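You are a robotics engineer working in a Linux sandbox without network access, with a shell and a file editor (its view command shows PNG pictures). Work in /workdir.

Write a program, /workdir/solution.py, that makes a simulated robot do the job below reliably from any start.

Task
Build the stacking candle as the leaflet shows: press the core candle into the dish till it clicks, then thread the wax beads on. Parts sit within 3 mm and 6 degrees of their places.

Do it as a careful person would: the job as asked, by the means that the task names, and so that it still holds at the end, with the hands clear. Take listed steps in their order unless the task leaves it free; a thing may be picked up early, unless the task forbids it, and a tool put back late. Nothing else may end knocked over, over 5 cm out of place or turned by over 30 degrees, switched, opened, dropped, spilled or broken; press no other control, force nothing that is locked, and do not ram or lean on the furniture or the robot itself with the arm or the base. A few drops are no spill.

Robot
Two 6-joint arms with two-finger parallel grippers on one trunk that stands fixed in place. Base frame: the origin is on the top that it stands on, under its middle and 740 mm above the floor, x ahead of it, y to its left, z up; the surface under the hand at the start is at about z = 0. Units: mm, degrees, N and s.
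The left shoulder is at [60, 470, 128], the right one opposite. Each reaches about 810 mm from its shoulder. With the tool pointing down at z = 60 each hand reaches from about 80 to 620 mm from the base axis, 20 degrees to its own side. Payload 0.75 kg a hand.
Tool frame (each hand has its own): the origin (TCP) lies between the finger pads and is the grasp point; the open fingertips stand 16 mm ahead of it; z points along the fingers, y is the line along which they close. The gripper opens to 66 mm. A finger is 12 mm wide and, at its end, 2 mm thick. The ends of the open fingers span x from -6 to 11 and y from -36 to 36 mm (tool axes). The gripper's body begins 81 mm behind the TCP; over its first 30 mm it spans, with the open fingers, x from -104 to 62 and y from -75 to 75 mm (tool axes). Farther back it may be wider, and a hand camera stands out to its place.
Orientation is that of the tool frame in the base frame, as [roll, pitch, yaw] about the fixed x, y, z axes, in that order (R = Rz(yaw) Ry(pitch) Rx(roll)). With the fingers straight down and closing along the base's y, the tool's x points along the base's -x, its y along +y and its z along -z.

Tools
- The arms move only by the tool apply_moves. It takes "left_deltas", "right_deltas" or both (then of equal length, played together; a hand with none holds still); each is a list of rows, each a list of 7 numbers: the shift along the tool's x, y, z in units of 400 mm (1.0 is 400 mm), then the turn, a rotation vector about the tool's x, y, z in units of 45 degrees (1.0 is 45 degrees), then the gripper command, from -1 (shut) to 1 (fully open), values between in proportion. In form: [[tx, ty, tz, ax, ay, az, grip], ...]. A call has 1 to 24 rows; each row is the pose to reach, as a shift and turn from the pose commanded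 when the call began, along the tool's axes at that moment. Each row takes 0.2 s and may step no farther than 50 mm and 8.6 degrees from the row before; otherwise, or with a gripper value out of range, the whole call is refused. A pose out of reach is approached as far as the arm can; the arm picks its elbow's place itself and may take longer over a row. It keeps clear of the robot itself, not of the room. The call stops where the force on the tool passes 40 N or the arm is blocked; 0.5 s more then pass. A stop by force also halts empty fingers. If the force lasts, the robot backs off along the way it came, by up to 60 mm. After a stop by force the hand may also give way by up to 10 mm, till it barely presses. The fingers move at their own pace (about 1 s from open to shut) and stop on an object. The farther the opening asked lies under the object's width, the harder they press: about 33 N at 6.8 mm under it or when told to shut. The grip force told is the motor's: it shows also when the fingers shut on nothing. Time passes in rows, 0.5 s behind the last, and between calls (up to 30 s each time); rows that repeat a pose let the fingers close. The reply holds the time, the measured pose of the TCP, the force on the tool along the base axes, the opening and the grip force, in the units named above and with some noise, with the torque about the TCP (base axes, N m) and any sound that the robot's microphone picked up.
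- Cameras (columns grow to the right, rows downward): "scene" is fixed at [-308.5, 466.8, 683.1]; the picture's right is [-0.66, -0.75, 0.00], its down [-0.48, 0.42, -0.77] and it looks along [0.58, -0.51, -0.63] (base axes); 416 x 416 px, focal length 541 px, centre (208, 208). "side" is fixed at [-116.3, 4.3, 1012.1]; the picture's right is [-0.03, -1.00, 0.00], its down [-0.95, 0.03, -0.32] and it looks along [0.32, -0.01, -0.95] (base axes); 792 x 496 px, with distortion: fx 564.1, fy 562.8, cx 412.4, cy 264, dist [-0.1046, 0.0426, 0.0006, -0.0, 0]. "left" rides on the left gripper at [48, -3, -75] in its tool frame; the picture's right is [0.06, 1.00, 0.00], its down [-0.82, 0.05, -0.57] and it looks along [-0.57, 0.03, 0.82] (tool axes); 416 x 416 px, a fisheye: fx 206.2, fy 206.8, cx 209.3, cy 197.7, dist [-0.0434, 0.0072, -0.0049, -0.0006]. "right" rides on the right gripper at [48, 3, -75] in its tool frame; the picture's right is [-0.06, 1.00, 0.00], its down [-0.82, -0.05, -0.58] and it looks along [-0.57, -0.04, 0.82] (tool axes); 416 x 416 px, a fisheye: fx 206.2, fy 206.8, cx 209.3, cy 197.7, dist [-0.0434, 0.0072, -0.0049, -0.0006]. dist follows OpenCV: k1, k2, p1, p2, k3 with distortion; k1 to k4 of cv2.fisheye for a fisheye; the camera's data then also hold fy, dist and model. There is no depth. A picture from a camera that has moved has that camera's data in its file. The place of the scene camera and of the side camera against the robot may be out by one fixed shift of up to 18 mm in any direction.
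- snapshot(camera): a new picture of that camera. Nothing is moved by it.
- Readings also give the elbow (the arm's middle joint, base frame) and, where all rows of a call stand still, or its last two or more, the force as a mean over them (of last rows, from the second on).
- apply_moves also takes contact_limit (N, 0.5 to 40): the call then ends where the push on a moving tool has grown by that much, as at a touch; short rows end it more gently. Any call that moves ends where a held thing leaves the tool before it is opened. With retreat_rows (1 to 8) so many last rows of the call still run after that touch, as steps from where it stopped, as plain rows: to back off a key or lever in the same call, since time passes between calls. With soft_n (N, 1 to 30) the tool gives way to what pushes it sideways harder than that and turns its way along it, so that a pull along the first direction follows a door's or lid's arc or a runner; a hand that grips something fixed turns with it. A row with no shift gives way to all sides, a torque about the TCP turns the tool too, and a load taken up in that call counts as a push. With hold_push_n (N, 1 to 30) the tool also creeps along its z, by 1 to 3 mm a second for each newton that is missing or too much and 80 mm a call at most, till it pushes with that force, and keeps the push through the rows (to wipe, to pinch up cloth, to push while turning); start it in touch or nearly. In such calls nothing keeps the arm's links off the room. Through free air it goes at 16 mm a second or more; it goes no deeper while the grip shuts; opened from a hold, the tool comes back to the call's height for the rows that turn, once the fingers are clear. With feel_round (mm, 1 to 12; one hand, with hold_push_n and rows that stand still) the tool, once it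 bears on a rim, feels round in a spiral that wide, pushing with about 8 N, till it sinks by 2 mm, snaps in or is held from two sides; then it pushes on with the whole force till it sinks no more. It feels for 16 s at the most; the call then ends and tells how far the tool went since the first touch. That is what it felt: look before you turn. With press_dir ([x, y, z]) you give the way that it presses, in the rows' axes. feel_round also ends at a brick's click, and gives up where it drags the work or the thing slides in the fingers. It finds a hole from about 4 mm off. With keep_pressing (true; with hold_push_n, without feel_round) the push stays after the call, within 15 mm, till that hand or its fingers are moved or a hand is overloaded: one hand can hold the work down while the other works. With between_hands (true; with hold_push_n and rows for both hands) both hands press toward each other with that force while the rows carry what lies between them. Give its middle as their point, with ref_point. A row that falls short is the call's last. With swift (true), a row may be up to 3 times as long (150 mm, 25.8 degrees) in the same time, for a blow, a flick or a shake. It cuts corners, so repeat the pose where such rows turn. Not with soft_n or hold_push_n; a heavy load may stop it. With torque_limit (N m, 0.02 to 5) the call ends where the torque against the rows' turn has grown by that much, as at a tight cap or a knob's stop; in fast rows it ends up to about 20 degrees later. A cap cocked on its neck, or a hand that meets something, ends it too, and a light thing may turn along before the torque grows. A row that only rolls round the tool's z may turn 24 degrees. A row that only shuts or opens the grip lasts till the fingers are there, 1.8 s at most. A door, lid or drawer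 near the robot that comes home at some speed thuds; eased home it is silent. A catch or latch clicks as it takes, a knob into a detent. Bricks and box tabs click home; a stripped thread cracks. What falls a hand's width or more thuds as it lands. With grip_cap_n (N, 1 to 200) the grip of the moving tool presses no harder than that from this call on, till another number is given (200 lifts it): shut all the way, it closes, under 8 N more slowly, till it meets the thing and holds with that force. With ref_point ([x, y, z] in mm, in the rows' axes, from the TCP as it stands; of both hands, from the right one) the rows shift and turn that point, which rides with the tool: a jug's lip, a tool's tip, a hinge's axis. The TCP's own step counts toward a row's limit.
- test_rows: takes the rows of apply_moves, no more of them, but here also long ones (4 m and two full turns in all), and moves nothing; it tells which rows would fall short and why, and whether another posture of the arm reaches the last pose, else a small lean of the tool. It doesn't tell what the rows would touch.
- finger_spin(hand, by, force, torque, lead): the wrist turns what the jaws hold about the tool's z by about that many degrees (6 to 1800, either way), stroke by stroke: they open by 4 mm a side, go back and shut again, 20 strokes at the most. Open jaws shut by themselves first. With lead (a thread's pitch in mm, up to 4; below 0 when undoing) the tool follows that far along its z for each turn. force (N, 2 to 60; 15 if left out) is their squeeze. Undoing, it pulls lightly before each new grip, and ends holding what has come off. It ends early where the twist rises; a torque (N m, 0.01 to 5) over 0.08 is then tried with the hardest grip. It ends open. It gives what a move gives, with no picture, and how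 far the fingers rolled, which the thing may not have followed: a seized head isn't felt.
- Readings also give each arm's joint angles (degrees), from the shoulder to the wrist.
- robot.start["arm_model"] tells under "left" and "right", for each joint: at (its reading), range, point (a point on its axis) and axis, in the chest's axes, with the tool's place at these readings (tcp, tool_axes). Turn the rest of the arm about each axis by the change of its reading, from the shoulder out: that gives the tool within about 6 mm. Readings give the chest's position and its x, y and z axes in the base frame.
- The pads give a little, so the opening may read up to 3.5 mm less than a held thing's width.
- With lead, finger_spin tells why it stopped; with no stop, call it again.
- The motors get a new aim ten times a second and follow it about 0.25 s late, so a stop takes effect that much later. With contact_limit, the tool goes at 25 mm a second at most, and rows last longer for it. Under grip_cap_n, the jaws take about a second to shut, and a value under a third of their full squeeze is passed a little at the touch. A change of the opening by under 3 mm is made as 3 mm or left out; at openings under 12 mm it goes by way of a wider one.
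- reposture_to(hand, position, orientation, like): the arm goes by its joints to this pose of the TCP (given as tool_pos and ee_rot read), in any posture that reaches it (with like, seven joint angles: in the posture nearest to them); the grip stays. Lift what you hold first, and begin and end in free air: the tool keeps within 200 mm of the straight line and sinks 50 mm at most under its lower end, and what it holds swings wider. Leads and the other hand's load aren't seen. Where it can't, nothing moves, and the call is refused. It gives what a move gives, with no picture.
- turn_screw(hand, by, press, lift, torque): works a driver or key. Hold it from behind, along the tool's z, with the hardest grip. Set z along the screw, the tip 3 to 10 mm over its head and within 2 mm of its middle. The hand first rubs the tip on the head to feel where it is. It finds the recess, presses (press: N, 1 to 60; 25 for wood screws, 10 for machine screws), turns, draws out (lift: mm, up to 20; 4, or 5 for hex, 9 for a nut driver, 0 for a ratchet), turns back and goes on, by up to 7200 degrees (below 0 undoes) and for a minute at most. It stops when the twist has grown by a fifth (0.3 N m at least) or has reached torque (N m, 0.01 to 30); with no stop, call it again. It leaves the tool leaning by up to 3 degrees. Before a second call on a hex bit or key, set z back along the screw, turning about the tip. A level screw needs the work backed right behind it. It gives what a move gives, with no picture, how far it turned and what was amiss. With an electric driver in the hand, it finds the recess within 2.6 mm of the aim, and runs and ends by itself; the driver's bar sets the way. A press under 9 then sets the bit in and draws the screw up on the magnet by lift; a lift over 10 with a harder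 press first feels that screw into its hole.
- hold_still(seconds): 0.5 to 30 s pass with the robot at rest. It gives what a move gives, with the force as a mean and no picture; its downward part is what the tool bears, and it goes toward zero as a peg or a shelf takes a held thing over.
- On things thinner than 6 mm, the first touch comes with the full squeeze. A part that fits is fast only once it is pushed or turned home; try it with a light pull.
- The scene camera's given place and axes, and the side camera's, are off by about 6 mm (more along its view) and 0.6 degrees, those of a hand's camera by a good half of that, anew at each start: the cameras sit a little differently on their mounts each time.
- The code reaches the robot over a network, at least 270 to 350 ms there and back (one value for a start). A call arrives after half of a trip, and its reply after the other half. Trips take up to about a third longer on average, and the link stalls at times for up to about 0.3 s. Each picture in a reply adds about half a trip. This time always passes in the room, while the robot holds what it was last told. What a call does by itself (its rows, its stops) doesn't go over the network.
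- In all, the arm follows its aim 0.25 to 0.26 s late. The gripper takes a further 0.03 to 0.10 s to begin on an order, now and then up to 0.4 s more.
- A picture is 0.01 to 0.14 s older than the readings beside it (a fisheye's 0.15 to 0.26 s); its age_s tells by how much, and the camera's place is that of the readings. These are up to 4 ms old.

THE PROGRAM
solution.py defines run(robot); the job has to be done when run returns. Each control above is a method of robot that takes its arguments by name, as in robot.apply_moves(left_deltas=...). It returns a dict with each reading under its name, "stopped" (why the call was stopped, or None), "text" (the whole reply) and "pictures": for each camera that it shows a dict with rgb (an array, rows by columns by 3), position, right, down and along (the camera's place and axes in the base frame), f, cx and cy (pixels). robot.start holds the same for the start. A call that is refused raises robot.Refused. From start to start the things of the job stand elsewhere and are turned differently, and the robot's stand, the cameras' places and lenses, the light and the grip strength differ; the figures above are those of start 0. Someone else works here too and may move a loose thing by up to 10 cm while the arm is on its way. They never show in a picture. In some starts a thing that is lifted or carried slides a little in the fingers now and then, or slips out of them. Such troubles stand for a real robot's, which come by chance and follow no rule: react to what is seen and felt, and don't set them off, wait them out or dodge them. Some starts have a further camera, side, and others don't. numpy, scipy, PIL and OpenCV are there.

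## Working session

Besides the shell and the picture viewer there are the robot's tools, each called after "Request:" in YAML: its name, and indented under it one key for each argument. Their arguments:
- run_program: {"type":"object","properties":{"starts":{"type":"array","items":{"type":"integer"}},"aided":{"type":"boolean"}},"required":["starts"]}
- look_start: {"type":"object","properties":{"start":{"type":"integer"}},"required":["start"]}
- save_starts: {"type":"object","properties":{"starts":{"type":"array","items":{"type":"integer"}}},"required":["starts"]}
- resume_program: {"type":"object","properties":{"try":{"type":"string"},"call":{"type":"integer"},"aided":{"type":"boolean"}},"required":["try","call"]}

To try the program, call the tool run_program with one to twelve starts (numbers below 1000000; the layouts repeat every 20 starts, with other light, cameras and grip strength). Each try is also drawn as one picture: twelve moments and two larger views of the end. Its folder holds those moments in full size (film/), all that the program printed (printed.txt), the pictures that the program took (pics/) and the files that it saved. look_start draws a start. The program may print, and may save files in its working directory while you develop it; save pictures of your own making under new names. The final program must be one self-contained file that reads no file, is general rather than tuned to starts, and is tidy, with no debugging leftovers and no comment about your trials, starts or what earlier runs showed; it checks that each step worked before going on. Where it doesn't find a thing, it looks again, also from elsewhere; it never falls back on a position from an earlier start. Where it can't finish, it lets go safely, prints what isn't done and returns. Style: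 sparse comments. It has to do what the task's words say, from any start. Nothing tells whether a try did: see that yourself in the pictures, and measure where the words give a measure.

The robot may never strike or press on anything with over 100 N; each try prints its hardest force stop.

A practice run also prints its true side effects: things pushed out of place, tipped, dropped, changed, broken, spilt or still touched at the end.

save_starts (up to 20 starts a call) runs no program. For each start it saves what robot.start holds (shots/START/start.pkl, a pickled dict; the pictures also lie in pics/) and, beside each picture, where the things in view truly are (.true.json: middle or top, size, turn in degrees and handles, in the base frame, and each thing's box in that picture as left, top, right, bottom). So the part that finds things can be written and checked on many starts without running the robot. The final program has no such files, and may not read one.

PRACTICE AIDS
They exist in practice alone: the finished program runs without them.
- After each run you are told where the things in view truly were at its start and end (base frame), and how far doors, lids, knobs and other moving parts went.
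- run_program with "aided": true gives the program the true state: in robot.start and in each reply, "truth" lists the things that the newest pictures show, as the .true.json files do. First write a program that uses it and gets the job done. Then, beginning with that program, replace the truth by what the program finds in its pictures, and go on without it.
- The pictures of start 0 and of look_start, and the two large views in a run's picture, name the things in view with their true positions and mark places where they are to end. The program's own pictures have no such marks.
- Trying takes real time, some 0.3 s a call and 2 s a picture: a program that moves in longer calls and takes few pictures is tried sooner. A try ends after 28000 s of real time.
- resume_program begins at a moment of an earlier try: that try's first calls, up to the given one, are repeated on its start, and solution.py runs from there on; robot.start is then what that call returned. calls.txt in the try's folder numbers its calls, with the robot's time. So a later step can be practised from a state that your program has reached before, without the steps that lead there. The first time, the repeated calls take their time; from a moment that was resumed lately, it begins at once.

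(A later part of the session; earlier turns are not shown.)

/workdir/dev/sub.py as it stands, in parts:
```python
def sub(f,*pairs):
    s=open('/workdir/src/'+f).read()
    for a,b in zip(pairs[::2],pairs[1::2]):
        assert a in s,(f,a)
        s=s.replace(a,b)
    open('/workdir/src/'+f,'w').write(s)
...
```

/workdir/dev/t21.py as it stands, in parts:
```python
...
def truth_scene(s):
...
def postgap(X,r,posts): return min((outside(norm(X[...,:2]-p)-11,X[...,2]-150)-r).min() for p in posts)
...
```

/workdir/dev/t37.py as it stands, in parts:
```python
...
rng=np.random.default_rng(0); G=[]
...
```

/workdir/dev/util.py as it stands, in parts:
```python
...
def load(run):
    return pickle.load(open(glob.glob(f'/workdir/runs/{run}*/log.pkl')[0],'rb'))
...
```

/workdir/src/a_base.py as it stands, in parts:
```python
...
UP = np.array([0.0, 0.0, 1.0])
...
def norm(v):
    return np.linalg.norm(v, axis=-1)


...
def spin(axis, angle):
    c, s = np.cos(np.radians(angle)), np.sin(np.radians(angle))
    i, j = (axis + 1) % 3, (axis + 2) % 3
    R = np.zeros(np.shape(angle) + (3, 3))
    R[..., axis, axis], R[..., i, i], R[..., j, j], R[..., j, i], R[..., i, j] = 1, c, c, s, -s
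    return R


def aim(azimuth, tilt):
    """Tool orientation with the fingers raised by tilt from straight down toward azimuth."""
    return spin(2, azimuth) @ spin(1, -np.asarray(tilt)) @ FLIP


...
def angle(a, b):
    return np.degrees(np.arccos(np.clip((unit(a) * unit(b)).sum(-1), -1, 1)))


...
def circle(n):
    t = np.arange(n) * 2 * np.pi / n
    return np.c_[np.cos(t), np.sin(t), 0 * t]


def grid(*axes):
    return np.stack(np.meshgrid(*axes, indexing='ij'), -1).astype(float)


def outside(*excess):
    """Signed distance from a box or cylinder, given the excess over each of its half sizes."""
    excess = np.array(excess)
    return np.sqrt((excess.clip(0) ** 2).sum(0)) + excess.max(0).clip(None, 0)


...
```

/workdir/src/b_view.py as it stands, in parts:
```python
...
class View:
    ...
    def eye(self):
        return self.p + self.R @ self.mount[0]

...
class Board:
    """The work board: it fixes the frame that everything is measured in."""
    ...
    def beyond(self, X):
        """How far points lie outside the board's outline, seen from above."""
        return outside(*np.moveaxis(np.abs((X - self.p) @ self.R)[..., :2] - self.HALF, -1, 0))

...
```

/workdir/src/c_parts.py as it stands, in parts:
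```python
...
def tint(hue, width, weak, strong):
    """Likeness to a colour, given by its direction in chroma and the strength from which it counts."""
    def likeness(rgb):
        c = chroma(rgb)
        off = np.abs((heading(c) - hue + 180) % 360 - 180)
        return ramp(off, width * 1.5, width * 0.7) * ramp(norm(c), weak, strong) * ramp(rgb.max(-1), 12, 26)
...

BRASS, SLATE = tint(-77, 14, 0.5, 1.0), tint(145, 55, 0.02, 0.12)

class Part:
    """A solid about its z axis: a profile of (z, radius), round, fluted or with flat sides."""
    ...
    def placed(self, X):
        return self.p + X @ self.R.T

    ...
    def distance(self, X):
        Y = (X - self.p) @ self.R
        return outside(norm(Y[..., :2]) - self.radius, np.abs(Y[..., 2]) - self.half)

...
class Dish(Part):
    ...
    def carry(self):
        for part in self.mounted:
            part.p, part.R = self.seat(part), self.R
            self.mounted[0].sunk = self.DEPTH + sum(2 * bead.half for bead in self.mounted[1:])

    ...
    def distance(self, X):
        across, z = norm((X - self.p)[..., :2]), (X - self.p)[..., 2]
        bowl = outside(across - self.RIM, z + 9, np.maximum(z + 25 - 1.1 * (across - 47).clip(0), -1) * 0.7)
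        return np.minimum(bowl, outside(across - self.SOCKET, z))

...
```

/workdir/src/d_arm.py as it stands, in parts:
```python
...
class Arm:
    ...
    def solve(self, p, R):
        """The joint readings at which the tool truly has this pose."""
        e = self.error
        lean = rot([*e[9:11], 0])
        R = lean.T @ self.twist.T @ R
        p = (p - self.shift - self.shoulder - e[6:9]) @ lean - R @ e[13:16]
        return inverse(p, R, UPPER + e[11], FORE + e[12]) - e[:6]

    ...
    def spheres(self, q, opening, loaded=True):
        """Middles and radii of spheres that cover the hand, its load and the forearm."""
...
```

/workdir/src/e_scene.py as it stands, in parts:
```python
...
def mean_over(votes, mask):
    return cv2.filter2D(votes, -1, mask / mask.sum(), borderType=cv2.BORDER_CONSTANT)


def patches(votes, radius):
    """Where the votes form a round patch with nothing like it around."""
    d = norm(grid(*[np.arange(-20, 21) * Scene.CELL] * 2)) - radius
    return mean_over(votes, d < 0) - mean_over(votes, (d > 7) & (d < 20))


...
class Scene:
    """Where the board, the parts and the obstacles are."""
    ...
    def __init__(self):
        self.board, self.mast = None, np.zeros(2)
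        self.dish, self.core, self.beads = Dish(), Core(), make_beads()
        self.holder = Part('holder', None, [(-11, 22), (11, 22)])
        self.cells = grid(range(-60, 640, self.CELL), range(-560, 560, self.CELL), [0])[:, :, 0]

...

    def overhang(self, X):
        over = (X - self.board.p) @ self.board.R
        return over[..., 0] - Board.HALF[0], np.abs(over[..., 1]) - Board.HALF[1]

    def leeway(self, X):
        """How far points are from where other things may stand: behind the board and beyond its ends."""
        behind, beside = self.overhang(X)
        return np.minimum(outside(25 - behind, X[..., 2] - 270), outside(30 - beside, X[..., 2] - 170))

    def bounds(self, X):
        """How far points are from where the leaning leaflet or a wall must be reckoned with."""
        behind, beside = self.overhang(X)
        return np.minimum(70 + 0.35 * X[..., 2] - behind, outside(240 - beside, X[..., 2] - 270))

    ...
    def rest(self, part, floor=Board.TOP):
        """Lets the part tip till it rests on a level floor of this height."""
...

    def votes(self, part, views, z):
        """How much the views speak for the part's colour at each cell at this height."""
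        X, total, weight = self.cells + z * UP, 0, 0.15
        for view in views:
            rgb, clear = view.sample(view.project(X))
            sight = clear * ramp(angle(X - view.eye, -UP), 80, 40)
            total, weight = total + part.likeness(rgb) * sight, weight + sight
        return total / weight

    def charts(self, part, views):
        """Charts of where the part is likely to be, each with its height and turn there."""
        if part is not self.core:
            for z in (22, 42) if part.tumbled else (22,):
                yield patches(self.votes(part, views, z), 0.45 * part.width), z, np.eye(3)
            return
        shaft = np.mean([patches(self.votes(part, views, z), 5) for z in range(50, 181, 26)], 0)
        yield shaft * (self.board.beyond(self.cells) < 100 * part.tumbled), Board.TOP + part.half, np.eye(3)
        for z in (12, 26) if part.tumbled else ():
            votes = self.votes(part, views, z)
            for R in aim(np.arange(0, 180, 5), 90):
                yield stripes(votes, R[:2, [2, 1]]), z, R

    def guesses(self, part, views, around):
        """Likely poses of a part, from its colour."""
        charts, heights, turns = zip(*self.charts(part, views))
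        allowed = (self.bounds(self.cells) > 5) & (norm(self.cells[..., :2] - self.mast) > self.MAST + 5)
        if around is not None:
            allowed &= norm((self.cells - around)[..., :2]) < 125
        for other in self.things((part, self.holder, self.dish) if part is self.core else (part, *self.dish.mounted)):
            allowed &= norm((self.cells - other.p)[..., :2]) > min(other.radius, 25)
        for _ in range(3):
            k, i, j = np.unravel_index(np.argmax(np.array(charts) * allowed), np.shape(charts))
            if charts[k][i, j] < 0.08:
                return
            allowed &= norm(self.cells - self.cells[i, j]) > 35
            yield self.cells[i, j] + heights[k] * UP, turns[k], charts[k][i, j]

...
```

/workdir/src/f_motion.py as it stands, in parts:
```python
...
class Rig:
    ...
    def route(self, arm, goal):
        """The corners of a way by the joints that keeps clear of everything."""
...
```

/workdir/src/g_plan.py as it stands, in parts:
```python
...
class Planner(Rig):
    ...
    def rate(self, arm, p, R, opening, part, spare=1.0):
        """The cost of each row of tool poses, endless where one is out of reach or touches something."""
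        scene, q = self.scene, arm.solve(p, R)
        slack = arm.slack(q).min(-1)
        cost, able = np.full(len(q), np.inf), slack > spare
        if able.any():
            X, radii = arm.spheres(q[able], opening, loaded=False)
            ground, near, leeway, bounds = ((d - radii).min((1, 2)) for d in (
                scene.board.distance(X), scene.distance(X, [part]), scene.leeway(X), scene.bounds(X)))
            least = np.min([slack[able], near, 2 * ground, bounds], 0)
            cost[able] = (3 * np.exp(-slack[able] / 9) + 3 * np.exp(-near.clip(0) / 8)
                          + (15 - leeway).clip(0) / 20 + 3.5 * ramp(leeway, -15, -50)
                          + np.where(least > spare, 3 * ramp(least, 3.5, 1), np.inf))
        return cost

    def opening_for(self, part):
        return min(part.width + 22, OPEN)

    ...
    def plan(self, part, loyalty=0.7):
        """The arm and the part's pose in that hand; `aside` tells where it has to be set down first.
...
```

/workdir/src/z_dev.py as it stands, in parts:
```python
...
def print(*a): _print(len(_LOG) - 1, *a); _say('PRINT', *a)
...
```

View /tmp/m.png

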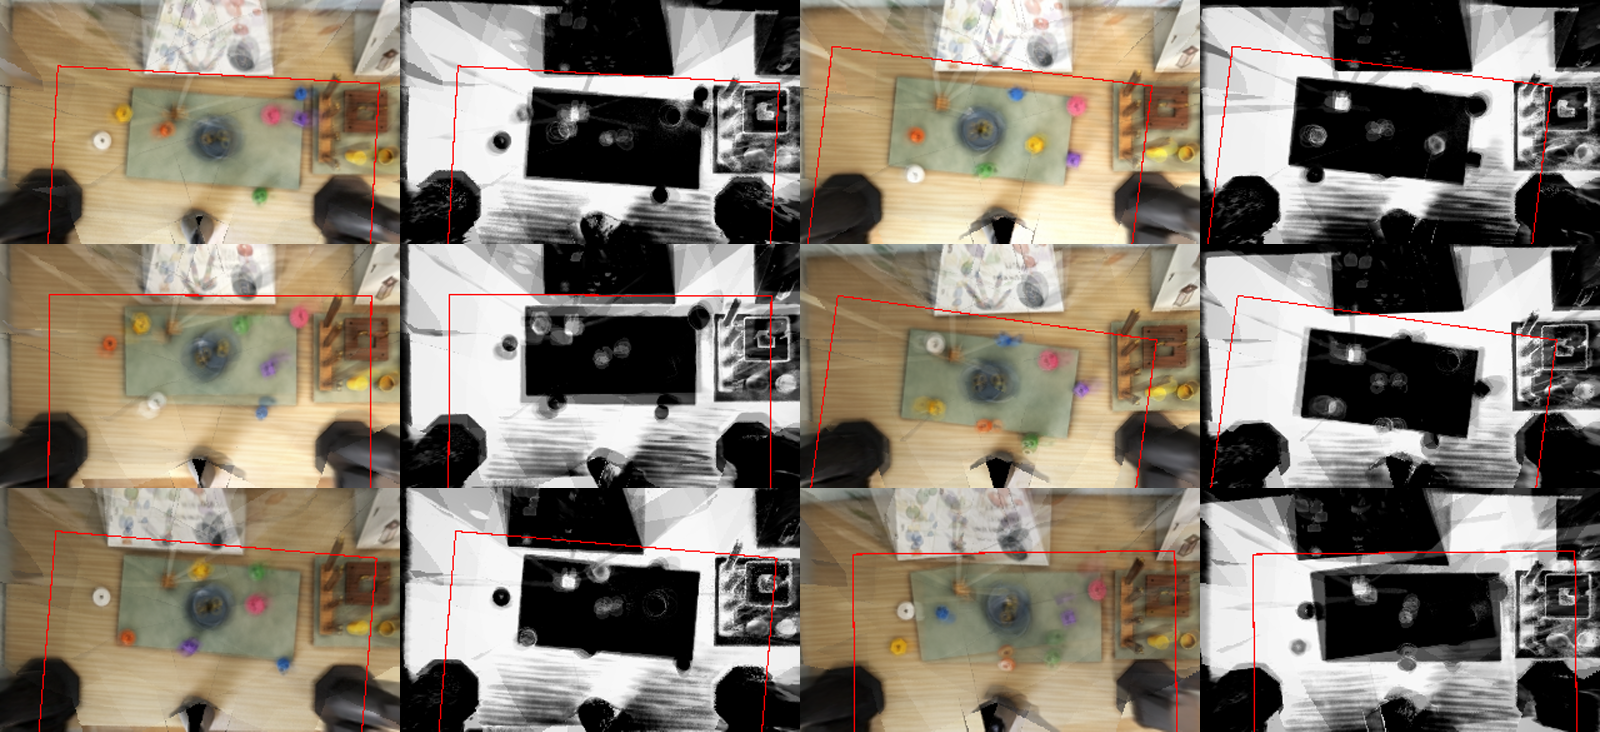

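```bash
cd /workdir/dev; python - <<'E'
from sub import *
sub('c_parts.py',"BRASS, SLATE = tint(-77, 14, 0.5, 1.0), tint(145, 55, 0.02, 0.12)","BRASS, SLATE, WOOD = tint(-77, 14, 0.5, 1.0), tint(145, 55, 0.02, 0.12), tint(-64, 14, 0.12, 0.24)")
sub('e_scene.py',"Part('holder', None,","Part('holder', WOOD,",
"range(-60, 640, self.CELL)","range(-120, 660, self.CELL)",
"""def patches(votes, radius):
    \"\"\"Where the votes form a round patch with nothing like it around.\"\"\"
    d = norm(grid(*[np.arange(-20, 21) * Scene.CELL] * 2)) - radius
    return mean_over(votes, d < 0) - mean_over(votes, (d > 7) & (d < 20))
""","""def mean_around(votes, inner, outer):
    d = norm(grid(*[np.arange(-20, 21) * Scene.CELL] * 2))
    return mean_over(votes, (d > inner) & (d < outer))


def patches(votes, radius):
    \"\"\"Where the votes form a round patch with nothing like it around.\"\"\"
    return mean_around(votes, -1, radius) - mean_around(votes, radius + 7, radius + 20)
""",
"""    def overhang(self, X):
        over = (X - self.board.p) @ self.board.R
        return over[..., 0] - Board.HALF[0], np.abs(over[..., 1]) - Board.HALF[1]

    def leeway(self, X):
""","""    def overhang(self, X):
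        \"\"\"How far points lie behind the board, and how far beyond its ends.\"\"\"
        over = (X - self.board.p) @ self.board.R
        return np.array([over[..., 0] - Board.HALF[0], np.abs(over[..., 1]) - Board.HALF[1]])

    def leeway(self, X, extra=0):
""",
"""        behind, beside = self.overhang(X)
""","""        behind, beside = self.overhang(X) - extra
""",
"def bounds(self, X):","def bounds(self, X, extra=0):",
"""    def votes(self, part, views, z):
        \"\"\"How much the views speak for the part's colour at each cell at this height.\"\"\"
""","""    def votes(self, likeness, views, z):
        \"\"\"How much the views speak for a colour at each cell at this height.\"\"\"
""","total + part.likeness(rgb) * sight","total + likeness(rgb) * sight","self.votes(part, views","self.votes(part.likeness, views",
"""        allowed = (self.bounds(self.cells) > 5) & (norm(self.cells[..., :2] - self.mast) > self.MAST + 5)
""","""        bare = np.maximum(self.votes(WOOD, views, 0), self.board.beyond(self.cells) < 0)
        allowed = (self.bounds(self.cells) > 5) | (mean_around(bare, 30, 46) > 0.45)  # not the leaflet's pictures
        allowed &= norm(self.cells[..., :2] - self.mast) > self.MAST + 5
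""")
sub('g_plan.py',"""            ground, near, leeway, bounds = ((d - radii).min((1, 2)) for d in (
                scene.board.distance(X), scene.distance(X, [part]), scene.leeway(X), scene.bounds(X)))
""","""            extra = (scene.overhang(p[able, :1, None]) - 25).clip(0) if part else 0  # where a part lies, there is room
            ground, near, leeway, bounds = ((d - radii).min((1, 2)) for d in (
                scene.board.distance(X), scene.distance(X, [part]), scene.leeway(X, extra), scene.bounds(X, extra)))
""")
E
cat > t44.py <<'E'
"""beads moved by up to 10 cm: is there a plan, and how near does it come to the true obstacles"""
from t21 import *
seed=int(sys.argv[1]); rng=np.random.default_rng(seed); G=[]
def leaflet(s):
    for k in (s,s+20):
        for f in glob.glob(f'/workdir/shots/{k}/pics/*.true.json'):
            for t in json.load(open(f))['things']:
                if t['name']=='stacking candle leaflet': return np.array(t['centre'],float)*[1,1,0],spin(2,t['yaw']+90)
    return np.array([580.,0,0]),np.eye(3)
def leafgap(X,r,c,R,half=210):
    Y=(X-c)@R; front=((Y[...,0]+96)*-1+0.35*Y[...,2])/1.06
    return (outside(front,np.abs(Y[...,1])-half,Y[...,2]-265)-r).min()
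for s in range(20):
    P,posts=truth_scene(s); S=P.scene; S.dish.mounted=[S.core]; S.dish.carry(); c,Rl=leaflet(s); px,py=posts[0]
    c2=np.array([c[0]+10,py-135-210+20,0])
    def nb(X,r): return (outside(np.abs(X[...,0]-(px-90))-140,X[...,1]-(py+38),X[...,2]-11)-r).min()
    for b in S.beads:
        p0,R0=b.p,b.R
        for rep in range(30):
            b.p=p0+circle(360)[rng.integers(360)]*rng.uniform(55,100); b.R=spin(2,rng.uniform(0,360)); be=S.board.beyond(b.p)
            if -3<be<b.radius or be<0 and rep<20: continue
            S.rest(b,11*(be<0)); X=b.placed(b.corners)
            if min(S.distance(X,[b]).min(),leafgap(X,0,c,Rl),leafgap(X,0,c2,np.eye(3)),nb(X,0),*[norm(X[:,:2]-a.shoulder[:2]).min()-105 for a in P.arms],X[:,0].min()+120)>3: break
        else: b.p,b.R=p0,R0; continue
        for a in P.arms: a.q=a.solve(np.array([330.0, 400.0 * a.side, 320.0]), aim(-25 * a.side, 10))
        try:
            arm,held=P.plan(b); R=b.R@held[1].T; p=b.p-R@held[0]; q=arm.solve(np.array([p,p-75*R[:,2],p+60*UP]),R); X,rr=arm.spheres(q,P.opening_for(b))
            try: way=np.vstack([arm.q,P.route(arm,q[1])]); W=np.vstack([np.linspace(u,v,20) for u,v in zip(way,way[1:])]); XW,_=arm.spheres(W,P.opening_for(b)); X=np.concatenate([X,XW]); ok=1
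            except Trouble: ok=0
            base=min((outside(norm(X[...,:-4,:2]-a.shoulder[:2])-85,X[...,:-4,2]-140)-rr[:-4]).min() for a in P.arms)
            G.append((s,S.beads.index(b),*b.p[:2],bool(P.aside),ok,postgap(X,rr,posts),leafgap(X,rr,c,Rl),leafgap(X,rr,c2,np.eye(3)),nb(X,rr),base,angle(R[:,2],-UP)))
        except Trouble: G.append((s,S.beads.index(b),*b.p[:2],9,0,-99,0,0,0,0,0))
        b.p=None
G=np.array(G); print(len(G),'aside',(G[:,4]==1).sum()); print('layout bead x y aside route post leaf leaf2 nbboard base tilt')
m=G[:,6:11].min(1); print(G[(m<10)|(G[:,4]>0)|(G[:,5]==0)].round().astype(int))
E
python t44.py 0 > /tmp/a.txt & python t44.py 1 > /tmp/b.txt; wait; cat /tmp/a.txt /tmp/b.txt
```

```text
139 aside 0
layout bead x y aside route post leaf leaf2 nbboard base tilt
[[   1    0  475 -334    0    1   21   74  148   -2  227   40]
 [   2    0  551 -367    0    1  -16   27  110    8  245   45]
 [   6    4  227 -281    0    1   39  211  243    9  133   40]
 [   9    6  480 -332    0    1   19   68  149    1  229   40]
 [  11    1  518  333    0    1  495    8  636  512  245   45]
 [  14    4  127 -324    0    1  -21  217  234   24   41   40]
 [  16    0  521 -337    0    1   27   -4  142   20  245   40]
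 [  17    1  424  -65    0    1  111   -4  261  190  245   40]
 [  17    2  537 -174    0    1   81   -7  226  121  245   45]
 [  18    4  534 -373    0    1    3   30  106   26  225   45]]
140 aside 0
layout bead x y aside route post leaf leaf2 nbboard base tilt
[[   2    0  564 -338    0    1   26  -12  142   14  245   40]
 [   2    1  530  208    0    1  436   -6  597  451  245   40]
 [   5    6  492 -394    0    1  -27   48   91    3  227   40]
 [   6    4  214 -272    0    1   32  248  244    4   63   55]
 [  11    1  509  363    0    1  517    0  647  535  243   40]
 [  16    0  483 -332    0    1   31   10  152    1  238   45]
 [  17    2  508 -177    0    1  109    5  268  130  245   45]
 [  18    4  493 -413    0    1  -11   25   87    0  241   40]]
```

```bash
cd /workdir; ls; ls src bak dev; wc -l src/*; cat mk.sh
```

```text
__pycache__
bak
dev
mk.sh
pics
runs
shots
solution.py
src
start0
bak:
solution_v6.py
src_v4
src_v5
src_v6

dev:
__pycache__
cat.py
chk.py
colstat.py
ex.py
exp_base.py
kin.py
lag.py
lag2.py
lag3.py
lib.py
sm.py
sub.py
t1.py
t10.py
t11.py
t12.py
t13.py
t14.py
t15.py
t16.py
t17.py
t18.py
t19.py
t2.py
t20.py
t21.py
t22.py
t23.py
t24.py
t25.py
t26.py
t27.py
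t28.py
t29.py
t3.py
t30.py
t31.py
t32.py
t33.py
t34.py
t35.py
t36.py
t37.py
t38.py
t39.py
t4.py
t40.py
t41.py
t42.py
t43.py
t44.py
t5.py
t6.py
t7.py
t8.py
t9.py
tr.sh
trk0.py
util.py
v.py
vb.py
vz.py

src:
a_base.py
b_view.py
c_parts.py
d_arm.py
e_scene.py
f_motion.py
g_plan.py
h_job.py
z_dev.py
  143 src/a_base.py
  235 src/b_view.py
  211 src/c_parts.py
  159 src/d_arm.py
  222 src/e_scene.py
  180 src/f_motion.py
  150 src/g_plan.py
  357 src/h_job.py
  114 src/z_dev.py
 1771 total
#!/bin/sh
# mk.sh [final | "python line for the dev footer"]
cd /workdir; if [ "$1" = final ]; then cat src/[a-y]_*.py > solution.py; else cat src/[a-z]_*.py | sed "s|^#FAULTS|$1|" > solution.py; fi; python -m py_compile solution.py && wc -l solution.py
```

```bash
cd /workdir/src; cat a_base.py b_view.py c_parts.py
```

```text
"""Builds the stacking candle: presses the core into the dish, then threads the seven beads on.

All places are measured with the hand cameras against the work board. Units: mm, degrees, N.
"""
from contextlib import suppress
from copy import copy

import cv2
import numpy as np
from scipy import ndimage
from scipy.optimize import least_squares
from scipy.sparse.csgraph import dijkstra
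from scipy.spatial.transform import Rotation


class Trouble(Exception):
    """A step that did not work and may be tried again."""


class Defeat(Exception):
    """The job cannot be finished."""


MISHAPS = Trouble, ValueError, cv2.error


# ---------------------------------------------------------------- geometry

UP = np.array([0.0, 0.0, 1.0])
FLIP = np.diag([-1.0, 1.0, -1.0])


def norm(v):
    return np.linalg.norm(v, axis=-1)


def unit(v):
    return v / (norm(v)[..., None] + 1e-12)


def rot(vector):
    return Rotation.from_rotvec(vector, degrees=True).as_matrix()


def rotvec(R):
    return Rotation.from_matrix(R).as_rotvec(degrees=True)


def inv(R):
    return np.swapaxes(R, -1, -2)


def spin(axis, angle):
    c, s = np.cos(np.radians(angle)), np.sin(np.radians(angle))
    i, j = (axis + 1) % 3, (axis + 2) % 3
    R = np.zeros(np.shape(angle) + (3, 3))
    R[..., axis, axis], R[..., i, i], R[..., j, j], R[..., j, i], R[..., i, j] = 1, c, c, s, -s
    return R


def aim(azimuth, tilt):
    """Tool orientation with the fingers raised by tilt from straight down toward azimuth."""
    return spin(2, azimuth) @ spin(1, -np.asarray(tilt)) @ FLIP


def heading(v):
    return np.degrees(np.arctan2(v[..., 1], v[..., 0]))


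def angle(a, b):
    return np.degrees(np.arccos(np.clip((unit(a) * unit(b)).sum(-1), -1, 1)))


def swing(a, b):
    """The least rotation that takes direction a to direction b."""
    return rot(unit(np.cross(a, b) + [1e-9, 0, 0]) * angle(a, b)[..., None])


def alike(R, others, width):
    """How many of the other orientations are like each of these."""
    return sum(np.exp(-(norm(rotvec(R @ other.T)) / width) ** 2) for other in others)


def circle(n):
    t = np.arange(n) * 2 * np.pi / n
    return np.c_[np.cos(t), np.sin(t), 0 * t]


def grid(*axes):
    return np.stack(np.meshgrid(*axes, indexing='ij'), -1).astype(float)


def outside(*excess):
    """Signed distance from a box or cylinder, given the excess over each of its half sizes."""
    excess = np.array(excess)
    return np.sqrt((excess.clip(0) ** 2).sum(0)) + excess.max(0).clip(None, 0)


# ---------------------------------------------------------------- the robot's build

UPPER, FORE, HAND, BEND = 305.86, 300.0, 199.74, 11.227
FLANGE = np.array([[0.0, 0, 1], [0, 1, 0], [-1, 0, 0]])
LIMITS = np.array([[-150, 150], [-60, 66], [20, 165], [-115, 115], [14, 118], [-165, 165.0]])
OPEN = 66.0
# Cuts through a finger: z, least and most x, inner and outer distance from its pad.
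FINGER = np.array([[16, -2, 9, 0, 2], [8, -4, 10.5, 0, 5], [-2, -7, 12, 0, 9], [-13, -11, 14, 1.5, 13],
                   [-25, -15, 17, 3, 18], [-36, -19, 19, 4, 22], [-46, -22, 25, 5, 27], [-62, -25, 21, 6, 30]])
BODY = np.vstack([
    np.c_[grid([-10, 10], np.linspace(-62, 62, 7), [-86]).reshape(-1, 3), np.full(14, 17)],
    [[0, 0, -110, 38], [0, 24, -112, 30], [0, -24, -112, 30], [0, 0, -150, 34], [0, 0, -200, 38],
     [50, 0, -84, 17], [35, 0, -92, 16], [-50, 0, -128, 24]],
    np.c_[grid([-74, -92], [-10, 10], [-108, -124]).reshape(-1, 3), np.full(8, 14)]])


def finger_cuts(opening):
    """Corners of the cuts through both fingers, in the tool frame: (2, cuts, 4, 3)."""
    z, x0, x1, y0, y1 = FINGER.T
    one = np.stack([np.c_[x, y + opening / 2, z] for x, y in ((x0, y0), (x1, y0), (x1, y1), (x0, y1))], 1)
    return np.array([one, one * [1, -1, 1]])


def forward(q, upper=UPPER, fore=FORE):
    """Tool place, tool axes and elbow place from the shoulder."""
    q = np.moveaxis(q, -1, 0)
    waist = spin(2, q[0])
    elbow = (waist @ spin(1, q[1] + BEND))[..., 2] * upper
    B = waist @ spin(1, q[1] + q[2] - 90)
    R = B @ spin(0, q[3]) @ spin(1, q[4]) @ spin(0, q[5]) @ FLANGE
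    return elbow + B[..., 0] * fore + R[..., 2] * HAND, R, elbow


def inverse(p, R, upper=UPPER, fore=FORE):
    """Joint angles for a tool pose; the arm comes out stretched where it is out of reach."""
    w = p - R[..., 2] * HAND
    d = norm(w)
    slope = 90 - angle(w, UP)
    a, b = (np.degrees(np.arccos(np.clip((m * m + d * d - n * n) / (2 * m * d), -1, 1)))
            for m, n in ((upper, fore), (fore, upper)))
    waist, shoulder, elbow = heading(w), 90 - slope - a - BEND, a + b + BEND
    M = inv(spin(2, waist) @ spin(1, shoulder + elbow - 90)) @ R @ FLANGE.T
    wrist = np.degrees([np.arctan2(M[..., 1, 0], -M[..., 2, 0]), np.arccos(M[..., 0, 0].clip(-1, 1)),
                        np.arctan2(M[..., 0, 1], M[..., 0, 2])])
    return np.stack([waist, shoulder, elbow, *wrist], -1)


# ---------------------------------------------------------------- pictures

def chroma(rgb):
    """Red and blue against green, as logarithms; these hardly change with shade."""
    a = np.log(rgb + 8)
    return a[..., [0, 2]] - a[..., [1]]


def ramp(x, low, high):
    return np.clip((x - low) / (high - low), 0, 1)


class View:
    """A hand camera's picture with the camera's pose (p, R) and the hand's pose in that camera's frame."""

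    def __init__(self, picture, tool_p, tool_R, mount, opening):
        self.raw = self.rgb = picture['rgb'].astype(np.float32)
        self.focal = np.array([picture['f'], picture['fy']])
        self.centre = np.array([picture['cx'], picture['cy']])
        self.lens = np.r_[picture['dist'][::-1], 1]
        self.p, self.R, self.mount, self.board = tool_p, tool_R, mount, None
        height, width = self.raw.shape[:2]
        pixels = grid(range(height), range(width))[..., ::-1]
        past_palm = self.rays(pixels) @ self.R @ [0.14, 0, 1] > 0
        self.clear = (past_palm & (norm(pixels - [width / 2, height / 2]) < width / 2 - 5)).astype(np.uint8)
        for finger in self.project(self.p + finger_cuts(opening) @ self.R.T):
            for cut in range(len(FINGER) - 1):
                self.hide(finger[cut:cut + 2].reshape(-1, 2))

    def hide(self, uv):
        cv2.fillConvexPoly(self.clear, cv2.convexHull(uv.round().astype(np.int32)), 0)

    def balance(self, gain):
        """Takes out the camera's colour cast; what is blown out stays so."""
        self.rgb = (self.raw * (gain + (1 - gain) * ramp(self.raw, 215, 253))).clip(0, 255).astype(np.float32)

    @property
    def eye(self):
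        return self.p + self.R @ self.mount[0]

    def project(self, X):
        Y = (X - self.eye) @ (self.R @ self.mount[1])
        t = np.arctan2(norm(Y[..., :2]), Y[..., 2]).clip(0, 1.45)[..., None]
        return unit(Y[..., :2]) * t * np.polyval(self.lens, t * t) * self.focal + self.centre

    def rays(self, uv):
        x = (uv - self.centre) / self.focal
        t = d = norm(x)[..., None]
        for _ in range(4):
            t = d / np.polyval(self.lens, t * t)
        return np.concatenate([unit(x) * np.sin(t), np.cos(t)], -1) @ (self.R @ self.mount[1]).T

    def sample(self, uv):
        """Colours at these pixels, and whether they are in clear view."""
        flat = uv.reshape(len(uv), -1, 2).astype(np.float32)
        return (cv2.remap(self.rgb, flat, None, cv2.INTER_LINEAR).reshape(uv.shape[:-1] + (3,)),
                cv2.remap(self.clear, flat, None, cv2.INTER_NEAREST).reshape(uv.shape[:-1]) > 0)

    def shows(self, X):
        """The share of these points that is in clear view."""
        return self.sample(self.project(X).reshape(1, -1, 2))[1].mean()

    def rim(self, X, along, outward):
        """Points of a sharp edge with their outward normals in the picture."""
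        uv = self.project(X)
        normal = unit(self.project(X + along * 0.1) - uv)[:, ::-1] * [1, -1]
        return X, normal * np.sign(((self.project(X + outward * 0.1) - uv) * normal).sum(1))[:, None]

    def silhouette(self, corners):
        """Points of a small convex body's outline with their outward normals in the picture."""
        uv = self.project(corners)
        order = cv2.convexHull(uv.astype(np.float32), returnPoints=False).ravel()
        a, b = order, np.roll(order, -1)
        length = norm(uv[b] - uv[a])
        ends = np.cumsum(length)
        count = int(np.clip(ends[-1] / 3, 8, 60))
        at = (np.arange(count) + 0.5) / count * ends[-1]
        k = np.searchsorted(ends, at)
        X = corners[b[k]] + (corners[a[k]] - corners[b[k]]) * ((ends[k] - at) / length[k])[:, None]
        return X, unit(uv[b[k]] - uv[a[k]])[:, ::-1] * [1, -1]


def ending(likeness):
    """The contrast of an edge at which a colour ends, from the colours inside and outside."""
    return lambda inner, outer: likeness(inner) - likeness(outer)


def darker(inner, outer):
    return 2 * np.log((outer.mean(-1) + 8) / (inner.mean(-1) + 8))


def any_step(inner, outer):
    step = norm(np.log((outer + 20) / (inner + 20)))
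    return 0.75 * step / (step + 0.12)


def find_edges(view, X, normal, contrast, reach):
    """Seeks an edge along each normal: pixel offset, clarity, and whether X is in view."""
    s = np.arange(-reach - 3, reach + 3.1, 0.5)
    rgb, clear = view.sample(view.project(X)[:, None] + normal[:, None] * s[:, None])
    smooth = ndimage.uniform_filter1d(rgb, 3, axis=1)
    clear = ndimage.minimum_filter1d(clear, 9, axis=1)[:, 6:-6]
    if view.board:
        clear &= ~view.board.hides(X, view.eye)[:, None]
    fall = contrast(smooth[:, 3:-9], smooth[:, 9:-3]) * clear
    best = np.argmax(fall * (1 - 0.3 * np.abs(s[6:-6]) / reach), 1)
    rows = np.arange(len(X))
    near = rgb[rows[:, None], best[:, None] + np.arange(1, 12)]
    inner, outer = near[:, :2].mean(1, keepdims=True), near[:, -2:].mean(1, keepdims=True)
    share = ((near - outer) * (inner - outer)).sum(-1) / (norm(inner - outer) ** 2 + 1)
    offset = s[best + 6] + (share.clip(0, 1).sum(1) - 5.5) / 2
    return offset, ramp(fall[rows, best], 0.15, 0.5), clear[:, clear.shape[1] // 2]


def fit(views, thing, spread, reaches, mover=None, swell=0.25):
    """Shifts and turns the thing, or the one view given as mover, till the outlines lie on the edges seen.

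    Spread holds the doubt of the pose beforehand; a seventh unknown takes up the swelling of outlines by blur.
    Returns the share of the visible outline that is matched, the points matched and the information gained.
    """
    mover, sign = (thing, 1) if mover is None else (mover, -1)
    p0, R0 = mover.p, mover.R
    prior = np.diag(np.full(7, swell ** -2))
    prior[:6, :6] = np.linalg.inv(spread) if np.ndim(spread) == 2 else np.diag(np.array(spread, float) ** -2)
    for reach in reaches:
        rows = []
        for view in views:
            for X, normal, contrast in thing.outlines(view):
                steps = view.project(X[:, None] + 0.01 * np.eye(3)) - view.project(X)[:, None]
                slope = sign * 100 * (steps * normal[:, None]).sum(-1)
                rows.append((np.c_[slope, np.radians(np.cross(X - mover.p, slope)), np.ones(len(X))],
                             *find_edges(view, X, normal, contrast, reach)))
        J, offset, clarity, visible = (np.concatenate(r) for r in zip(*rows))
        moved, step = np.r_[mover.p - p0, rotvec(mover.R @ R0.T), 0], np.zeros(7)
        for scale in np.geomspace(reach * 0.7, max(reach / 8, 0.9), 7):
            weight = clarity / (1 + ((offset - J @ step) / scale) ** 2) ** 2 / max(scale, 1.2) ** 2
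            gained = J.T @ (J * weight[:, None])
            step = np.linalg.solve(gained + prior, J.T @ (weight * offset) - prior @ moved)
        mover.p, mover.R = mover.p + step[:3], rot(step[3:6]) @ mover.R
    matched = (clarity * visible / (1 + (offset - J @ step) ** 4)).sum()
    gained = gained[:6, :6] - np.outer(gained[6, :6], gained[6, :6]) / (gained + prior)[6, 6]
    return matched / max(visible.sum(), 10), matched, gained


def best_fit(thing, fits):
    """Leaves the thing in the pose that explains most, of (share, matched, trust, p, R). Returns its match."""
    share, matched, _, thing.p, thing.R = max(fits, key=lambda f: f[0] * f[1] * f[2])
    return share * min(matched / 14, 1)


class Fingertips:
    """The black tips of the open fingers, which show how the camera sits on the hand."""

    def __init__(self, view):
        self.p, self.R = view.p, view.R

    def likeness(self, rgb):
        return ramp(np.log(rgb.max(-1) + 8), 5.1, 4.0)

    def outlines(self, view):
        t = np.linspace(0.15, 0.9, 8)[:, None]
        for side in (1, -1):
            top, low = np.array([9, 33, 16]), np.array([-1.4, 33, 16])
            for a, b, outward in ((top, low, [0, -1, 0]), (top + [0, 0.5, 0], top + [3.2, 9, -18], [1, 0, 0]),
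                                  (low, low + [-6, 1.6, -18], [0, -1, 0])):
                X, along, outward = ((v * np.array([1, side, 1])) @ self.R.T for v in (a + (b - a) * t, b - a, outward))
                yield *view.rim(self.p + X, along, outward), ending(self.likeness)


class Board:
    """The work board: it fixes the frame that everything is measured in."""
    HALF, TOP, TINT = np.array([140.0, 275.0]), 11.0, np.array([-0.03, -0.15])

    def __init__(self, x, y, yaw):
        self.p, self.R = np.array([x, y, self.TOP]), spin(2, yaw)

    def border(self):
        X, outward = [], []
        for k, sign in ((0, 1), (0, -1), (1, 1), (1, -1)):
            t = np.arange(6 - self.HALF[1 - k], self.HALF[1 - k] - 5, 7)
            X.append(np.eye(3)[k] * sign * self.HALF[k] + np.eye(3)[1 - k] * t[:, None])
            outward.append(np.tile(np.eye(3)[k] * sign, (len(t), 1)))
        return self.p + np.vstack(X) @ self.R.T, np.vstack(outward) @ self.R.T

    def likeness(self, rgb):
        lit = ramp(rgb.max(-1), 25, 45) * ramp(rgb.max(-1), 253, 235)
        return ramp(norm((chroma(rgb) - self.TINT) * [1, 0.6]), 0.19, 0.05) * lit

    def outlines(self, view):
        X, outward = self.border()
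        yield *view.rim(X, np.cross(UP, outward), outward), ending(self.likeness)

    def beyond(self, X):
        """How far points lie outside the board's outline, seen from above."""
        return outside(*np.moveaxis(np.abs((X - self.p) @ self.R)[..., :2] - self.HALF, -1, 0))

    def distance(self, X):
        return np.minimum(X[..., 2], outside(self.beyond(X), X[..., 2] - self.TOP))

    def hides(self, X, eye):
        rise = (self.TOP - X[:, 2:]) / (eye[2] - X[:, 2:])
        return (X[:, 2] < self.TOP - 1) & (self.beyond(X + (eye - X) * rise) < 2.5)

    def gain(self, view):
        """The white balance that gives the board its true tint in this view."""
        X = self.p + grid(range(-120, 121, 12), range(-252, 253, 12), [0]).reshape(-1, 3) @ self.R.T
        rgb, clear = view.sample(view.project(X))
        rgb = rgb[clear & (rgb.max(1) > 50) & (rgb.max(1) < 240)]
        if len(rgb) < 100:
            return None
        red, blue = np.exp(1.06 * (self.TINT - np.median(chroma(rgb), 0)))
        return np.array([red, 1, blue])

    @classmethod
    def seek(cls, view):
        """The board as it appears in one view: green inside its outline and wood outside."""
        cell, low = 4, np.array([-100, -560])
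        cells = grid(range(low[0], 720, cell), range(low[1], 560, cell), [cls.TOP])[:, :, 0]
        rgb, clear = view.sample(view.project(cells))
        clear = (clear & (rgb.max(-1) > 40)).astype(np.float32)
        warmth = chroma(rgb) @ [1, -0.3] + 0.15 * ramp(rgb.max(-1), 235, 253)
        warmth = np.clip(warmth - np.median(warmth[clear > 0]), -0.3, 0.3) * clear
        known = ndimage.gaussian_filter(clear, 2.5)
        warmth = np.where(known > 0.5, ndimage.gaussian_filter(warmth, 2.5) / (known + 1e-6), np.nan)
        places, best = grid(range(160, 440, 8), range(-150, 150, 8)).reshape(-1, 1, 2), (0, None)
        for yaw in range(-24, 25, 2):
            X, outward = cls(0, 0, yaw).border()
            inner, outer = (warmth[tuple(((places + (X + d * outward)[::2, :2] - low) / cell).astype(int).T)]
                            for d in (-20, 20))
            score = np.nansum(np.minimum(outer - inner, 0.2) - 0.04, 0)
            if score.max() > best[0]:
                best = score.max(), cls(*places[score.argmax(), 0], yaw)
        return best[1] if best[0] > 2 else None


# ---------------------------------------------------------------- the parts

def tint(hue, width, weak, strong):
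    """Likeness to a colour, given by its direction in chroma and the strength from which it counts."""
    def likeness(rgb):
        c = chroma(rgb)
        off = np.abs((heading(c) - hue + 180) % 360 - 180)
        return ramp(off, width * 1.5, width * 0.7) * ramp(norm(c), weak, strong) * ramp(rgb.max(-1), 12, 26)
    return likeness


def pale(centre):
    """Likeness to a light wax in full light."""
    return lambda rgb: ramp(np.log(rgb.min(-1) + 1), 4.4, 5.5) * ramp(norm(chroma(rgb) - centre), 0.25, 0.1)


def waxy(rgb):
    """Whether a colour may be a light wax, in any light."""
    return ramp(norm(chroma(rgb) - [0.04, -0.15]), 0.5, 0.3) * ramp(rgb.max(-1), 45, 80)


BRASS, SLATE, WOOD = tint(-77, 14, 0.5, 1.0), tint(145, 55, 0.02, 0.12), tint(-64, 14, 0.12, 0.24)


class Part:
    """A solid about its z axis: a profile of (z, radius), round, fluted or with flat sides."""
    BORE = 7.3
    # How far it may shift and turn between the pads, along the tool's axes, and how far its outline may swell.
    PLAY, SWELL = np.array([3, 0.7, 3, 1.5, 4, 1.5]), 0.25

    def __init__(self, name, likeness, profile, sides=0, flutes=0, grip=0.0, light=False, tumbled=False):
        self.name, self.likeness, self.sides, self.flutes, self.light = name, likeness, sides, flutes, light
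        self.grip, self.profile = grip, np.array(profile, float)
        self.ring = circle(24)
        if sides:
            self.ring /= np.cos(np.radians((np.arange(24) * 15 + 180 / sides) % (360 / sides) - 180 / sides))[:, None]
        self.corners = self.solid(self.profile)
        self.half, self.width = self.profile[-1, 0], 2 * self.profile[:, 1].max()
        self.radius = norm(self.corners[:, :2]).max()
        self.reversible = np.allclose(self.profile[:, 1], self.profile[::-1, 1])
        self.p, self.R = None, np.eye(3)
        self.lost, self.tumbled, self.searches = False, tumbled, 0

    @property
    def standing(self):
        return abs(self.R[2, 2]) > 0.6

    def solid(self, profile):
        return np.vstack([self.ring * r + z * UP for z, r in profile])

    def placed(self, X):
        return self.p + X @ self.R.T

    def attitudes(self):
        """A spread of the ways that it may be turned: standing or leaning, and if it has tumbled, any way."""
        tilts = [0, 17, 35] + [60, 85] * self.tumbled + [110, 145, 180] * (self.tumbled and not self.reversible)
        turns = np.arange(3) * 120 / self.sides if self.sides else [0]
        return [rot(axis * tilt) @ spin(2, turn) for tilt in tilts for turn in turns
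                for axis in circle(int(13 * np.sin(np.radians(tilt))) + 1 + 2 * (tilt % 180 > 0))]

    def grips(self, tilt):
        """Where the pads may take it: how far along its axis, how much higher, and at what cost."""
        return np.array([(self.grip, up, up / 5) for up in np.arange(0, 8, 1.25)])

    def edge(self, view, z, radius, count):
        ring = circle(count)
        return view.rim(self.placed(ring * radius + z * UP), np.cross(UP, ring) @ self.R.T, ring @ self.R.T)

    def contrast(self, inner, outer):
        fall = self.likeness(inner) - self.likeness(outer)
        return 0.4 * fall.clip(0) + waxy(inner) * any_step(inner, outer) if self.light else fall

    def outlines(self, view):
        X, normal = view.silhouette(self.placed(self.corners))
        eye = (view.eye - self.p) @ self.R
        face, slant = np.sign(eye[2]) * self.half, (abs(eye[2]) - self.half) / norm(eye)
        glaring = (np.abs((X - self.p) @ self.R[:, 2] - face) < 0.5) & (0 < slant < 0.5)
        for some, contrast in ((~glaring, self.contrast), (glaring, any_step)):
            if some.any():
                yield X[some], normal[some], contrast
        if slant > 0.07:
            yield *self.edge(view, face, self.BORE, 18), darker

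    def find_flutes(self, view):
        """Turns the part about its axis till the waves in its outline put a groove on its x axis."""
        X, normal = view.silhouette(self.placed(self.corners))
        offset, clarity, _ = find_edges(view, X, normal, self.contrast, 4)
        dent = (ndimage.median_filter(offset, 5, mode='wrap') - offset).clip(-1.5, 1.5) * clarity
        wave = dent @ np.exp(1j * self.flutes * np.radians(heading((X - self.p) @ self.R)))
        if abs(wave) > 3.5:
            self.R = self.R @ spin(2, np.angle(wave, deg=True) / self.flutes)

    def distance(self, X):
        Y = (X - self.p) @ self.R
        return outside(norm(Y[..., :2]) - self.radius, np.abs(Y[..., 2]) - self.half)

    def roof(self, X):
        return (norm((X - self.p)[..., :2]) < self.radius) * (self.p[2] + self.half)

    def balls(self):
        """Spheres (x, y, z, radius) that fill the part, in its own frame."""
        r = min(self.half, self.radius)
        return np.c_[circle(8) * (self.radius - r), np.full(8, r + 2)]

    def skin(self):
        ends = [(z, r * share) for z, r in self.profile[[0, -1]] for share in (0.25, 0.5, 0.75)]
        sides = [a + (b - a) * t for a, b in zip(self.profile, self.profile[1:]) for t in (0.33, 0.67)]
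        return np.vstack([self.corners, self.solid(ends + sides)])


class Core(Part):
    """The core candle; `sunk` is the length of its foot that is hidden."""
    SHOULDER = 94.0
    PLAY, SWELL = np.array([0.7, 0.7, 0.7, 1, 0.7, 1]), 2.0

    def __init__(self):
        super().__init__('core candle', pale([0.04, -0.15]), [(-102.5, 6), (85, 6), (94, 1.5), (102.5, 1)], light=True)
        self.sunk = 0.0

    def attitudes(self):
        return [] if self.standing else [self.R, self.R @ FLIP]

    def grips(self, tilt):
        in_view = 79 / abs(np.sin(np.radians(tilt))) - self.half  # the camera has to see the foot
        return np.array([(in_view + more, up, more / 20 + up / 5) for more in (0, 10, 20, 30, 50)
                         for up in ([0] if self.standing else [0, 1.5, 3, 4])])

    def outlines(self, view):
        cuts = np.linspace(self.sunk - self.half, 70, 5)
        for k, (a, b) in enumerate(zip(cuts, [*cuts[1:], np.inf])):
            profile = [(a, 6), (b, 6)] if k < 4 else [(a, 6), *self.profile[1:3]]
            X, normal = view.silhouette(self.placed(self.solid(profile)))
            z = (X - self.p) @ self.R[:, 2]
            real = ((z > a + 0.5) | (k == 0)) & (z < b - 0.5)
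            if real.any():
                yield X[real], normal[real], self.contrast
            if k == 0 and not self.sunk:  # the foot counts most
                foot = np.flatnonzero(z < a + 0.5).repeat(4)
                if len(foot):
                    yield X[foot], normal[foot], self.contrast

    def ground(self, eye, z):
        """Brings the foot to this height, while both ends stay in line with the eye."""
        foot, top = self.placed(np.outer([-self.half, self.SHOULDER], UP)) - eye
        foot, ray = foot * (z - eye[2]) / foot[2], unit(top)
        top = ray * (foot @ ray + np.sqrt((foot @ ray) ** 2 - foot @ foot + (self.half + self.SHOULDER) ** 2))
        self.R = swing(self.R[:, 2], top - foot) @ self.R
        self.p = eye + foot + self.half * self.R[:, 2]

    def balls(self):
        return np.c_[np.linspace(-96, 96, 14)[:, None] * UP, np.full(14, 7)]

    def skin(self):
        return self.solid([(z, 6) for z in np.linspace(-self.half, 85, 16)])


class Dish(Part):
    """The dish with its brass socket, and all that is mounted on it; the origin is the socket's mouth."""
    HEIGHT, DEPTH, RIM, SOCKET = 30.0, 18.0, 65.7, 16.0

    def __init__(self):
        super().__init__('dish', SLATE, [(-self.HEIGHT, 50), (-9, self.RIM)])
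        self.mounted = []

    def seat(self, part):
        """The place of the part's middle when it is mounted."""
        if isinstance(part, Core):
            return self.placed((part.half - self.DEPTH) * UP)
        below = self.mounted[1:self.mounted.index(part)] if part in self.mounted else self.mounted[1:]
        return self.placed((sum(2 * bead.half for bead in below) + part.half) * UP)

    def carry(self):
        for part in self.mounted:
            part.p, part.R = self.seat(part), self.R
            self.mounted[0].sunk = self.DEPTH + sum(2 * bead.half for bead in self.mounted[1:])

    def outlines(self, view):
        yield *self.edge(view, -9, self.RIM, 48), self.contrast
        if len(self.mounted) < 2:
            yield *self.edge(view, 0, self.SOCKET, 24), ending(BRASS)
        if self.mounted:
            self.carry()
            yield from self.mounted[0].outlines(view)

    def attitudes(self):
        return []

    def distance(self, X):
        across, z = norm((X - self.p)[..., :2]), (X - self.p)[..., 2]
        bowl = outside(across - self.RIM, z + 9, np.maximum(z + 25 - 1.1 * (across - 47).clip(0), -1) * 0.7)
        return np.minimum(bowl, outside(across - self.SOCKET, z))

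    def roof(self, X):
        across = norm((X - self.p)[..., :2])
        return (across < self.RIM) * (self.p[2] + np.interp(across, [16, 17, 47, 62], [0, -25, -25, -9]))


def make_beads():
    """The beads in the leaflet's order, from the bottom up."""
    def disc(r, half, edge):
        return [(-half, r - edge), (edge - half, r), (half - edge, r), (half, r - edge)]
    ball = [(z, np.sqrt(23 ** 2 - z * z)) for z in np.linspace(-17.5, 17.5, 9)]
    return [Part('pink fluted bead', tint(18, 22, 0.15, 0.5), disc(27.5, 12, 2), flutes=16),
            Part('yellow hexagon bead', tint(-82, 14, 0.5, 1.0), disc(23, 10, 2), sides=6),
            Part('green ball bead', tint(-128, 17, 0.08, 0.5), ball, tumbled=True),
            Part('white disc bead', pale([0.01, -0.04]), disc(27, 8, 2), light=True),
            Part('purple square bead', tint(60, 20, 0.15, 0.5), disc(18, 13, 1.5), sides=4),
            Part('orange disc bead', tint(-46, 15, 0.6, 0.95), disc(21, 8, 2)),
            Part('blue cone bead', tint(138, 22, 0.27, 0.55), [(-14, 18), (-12, 19), (-6, 19), (14, 10.5)], grip=-5.0)]
```

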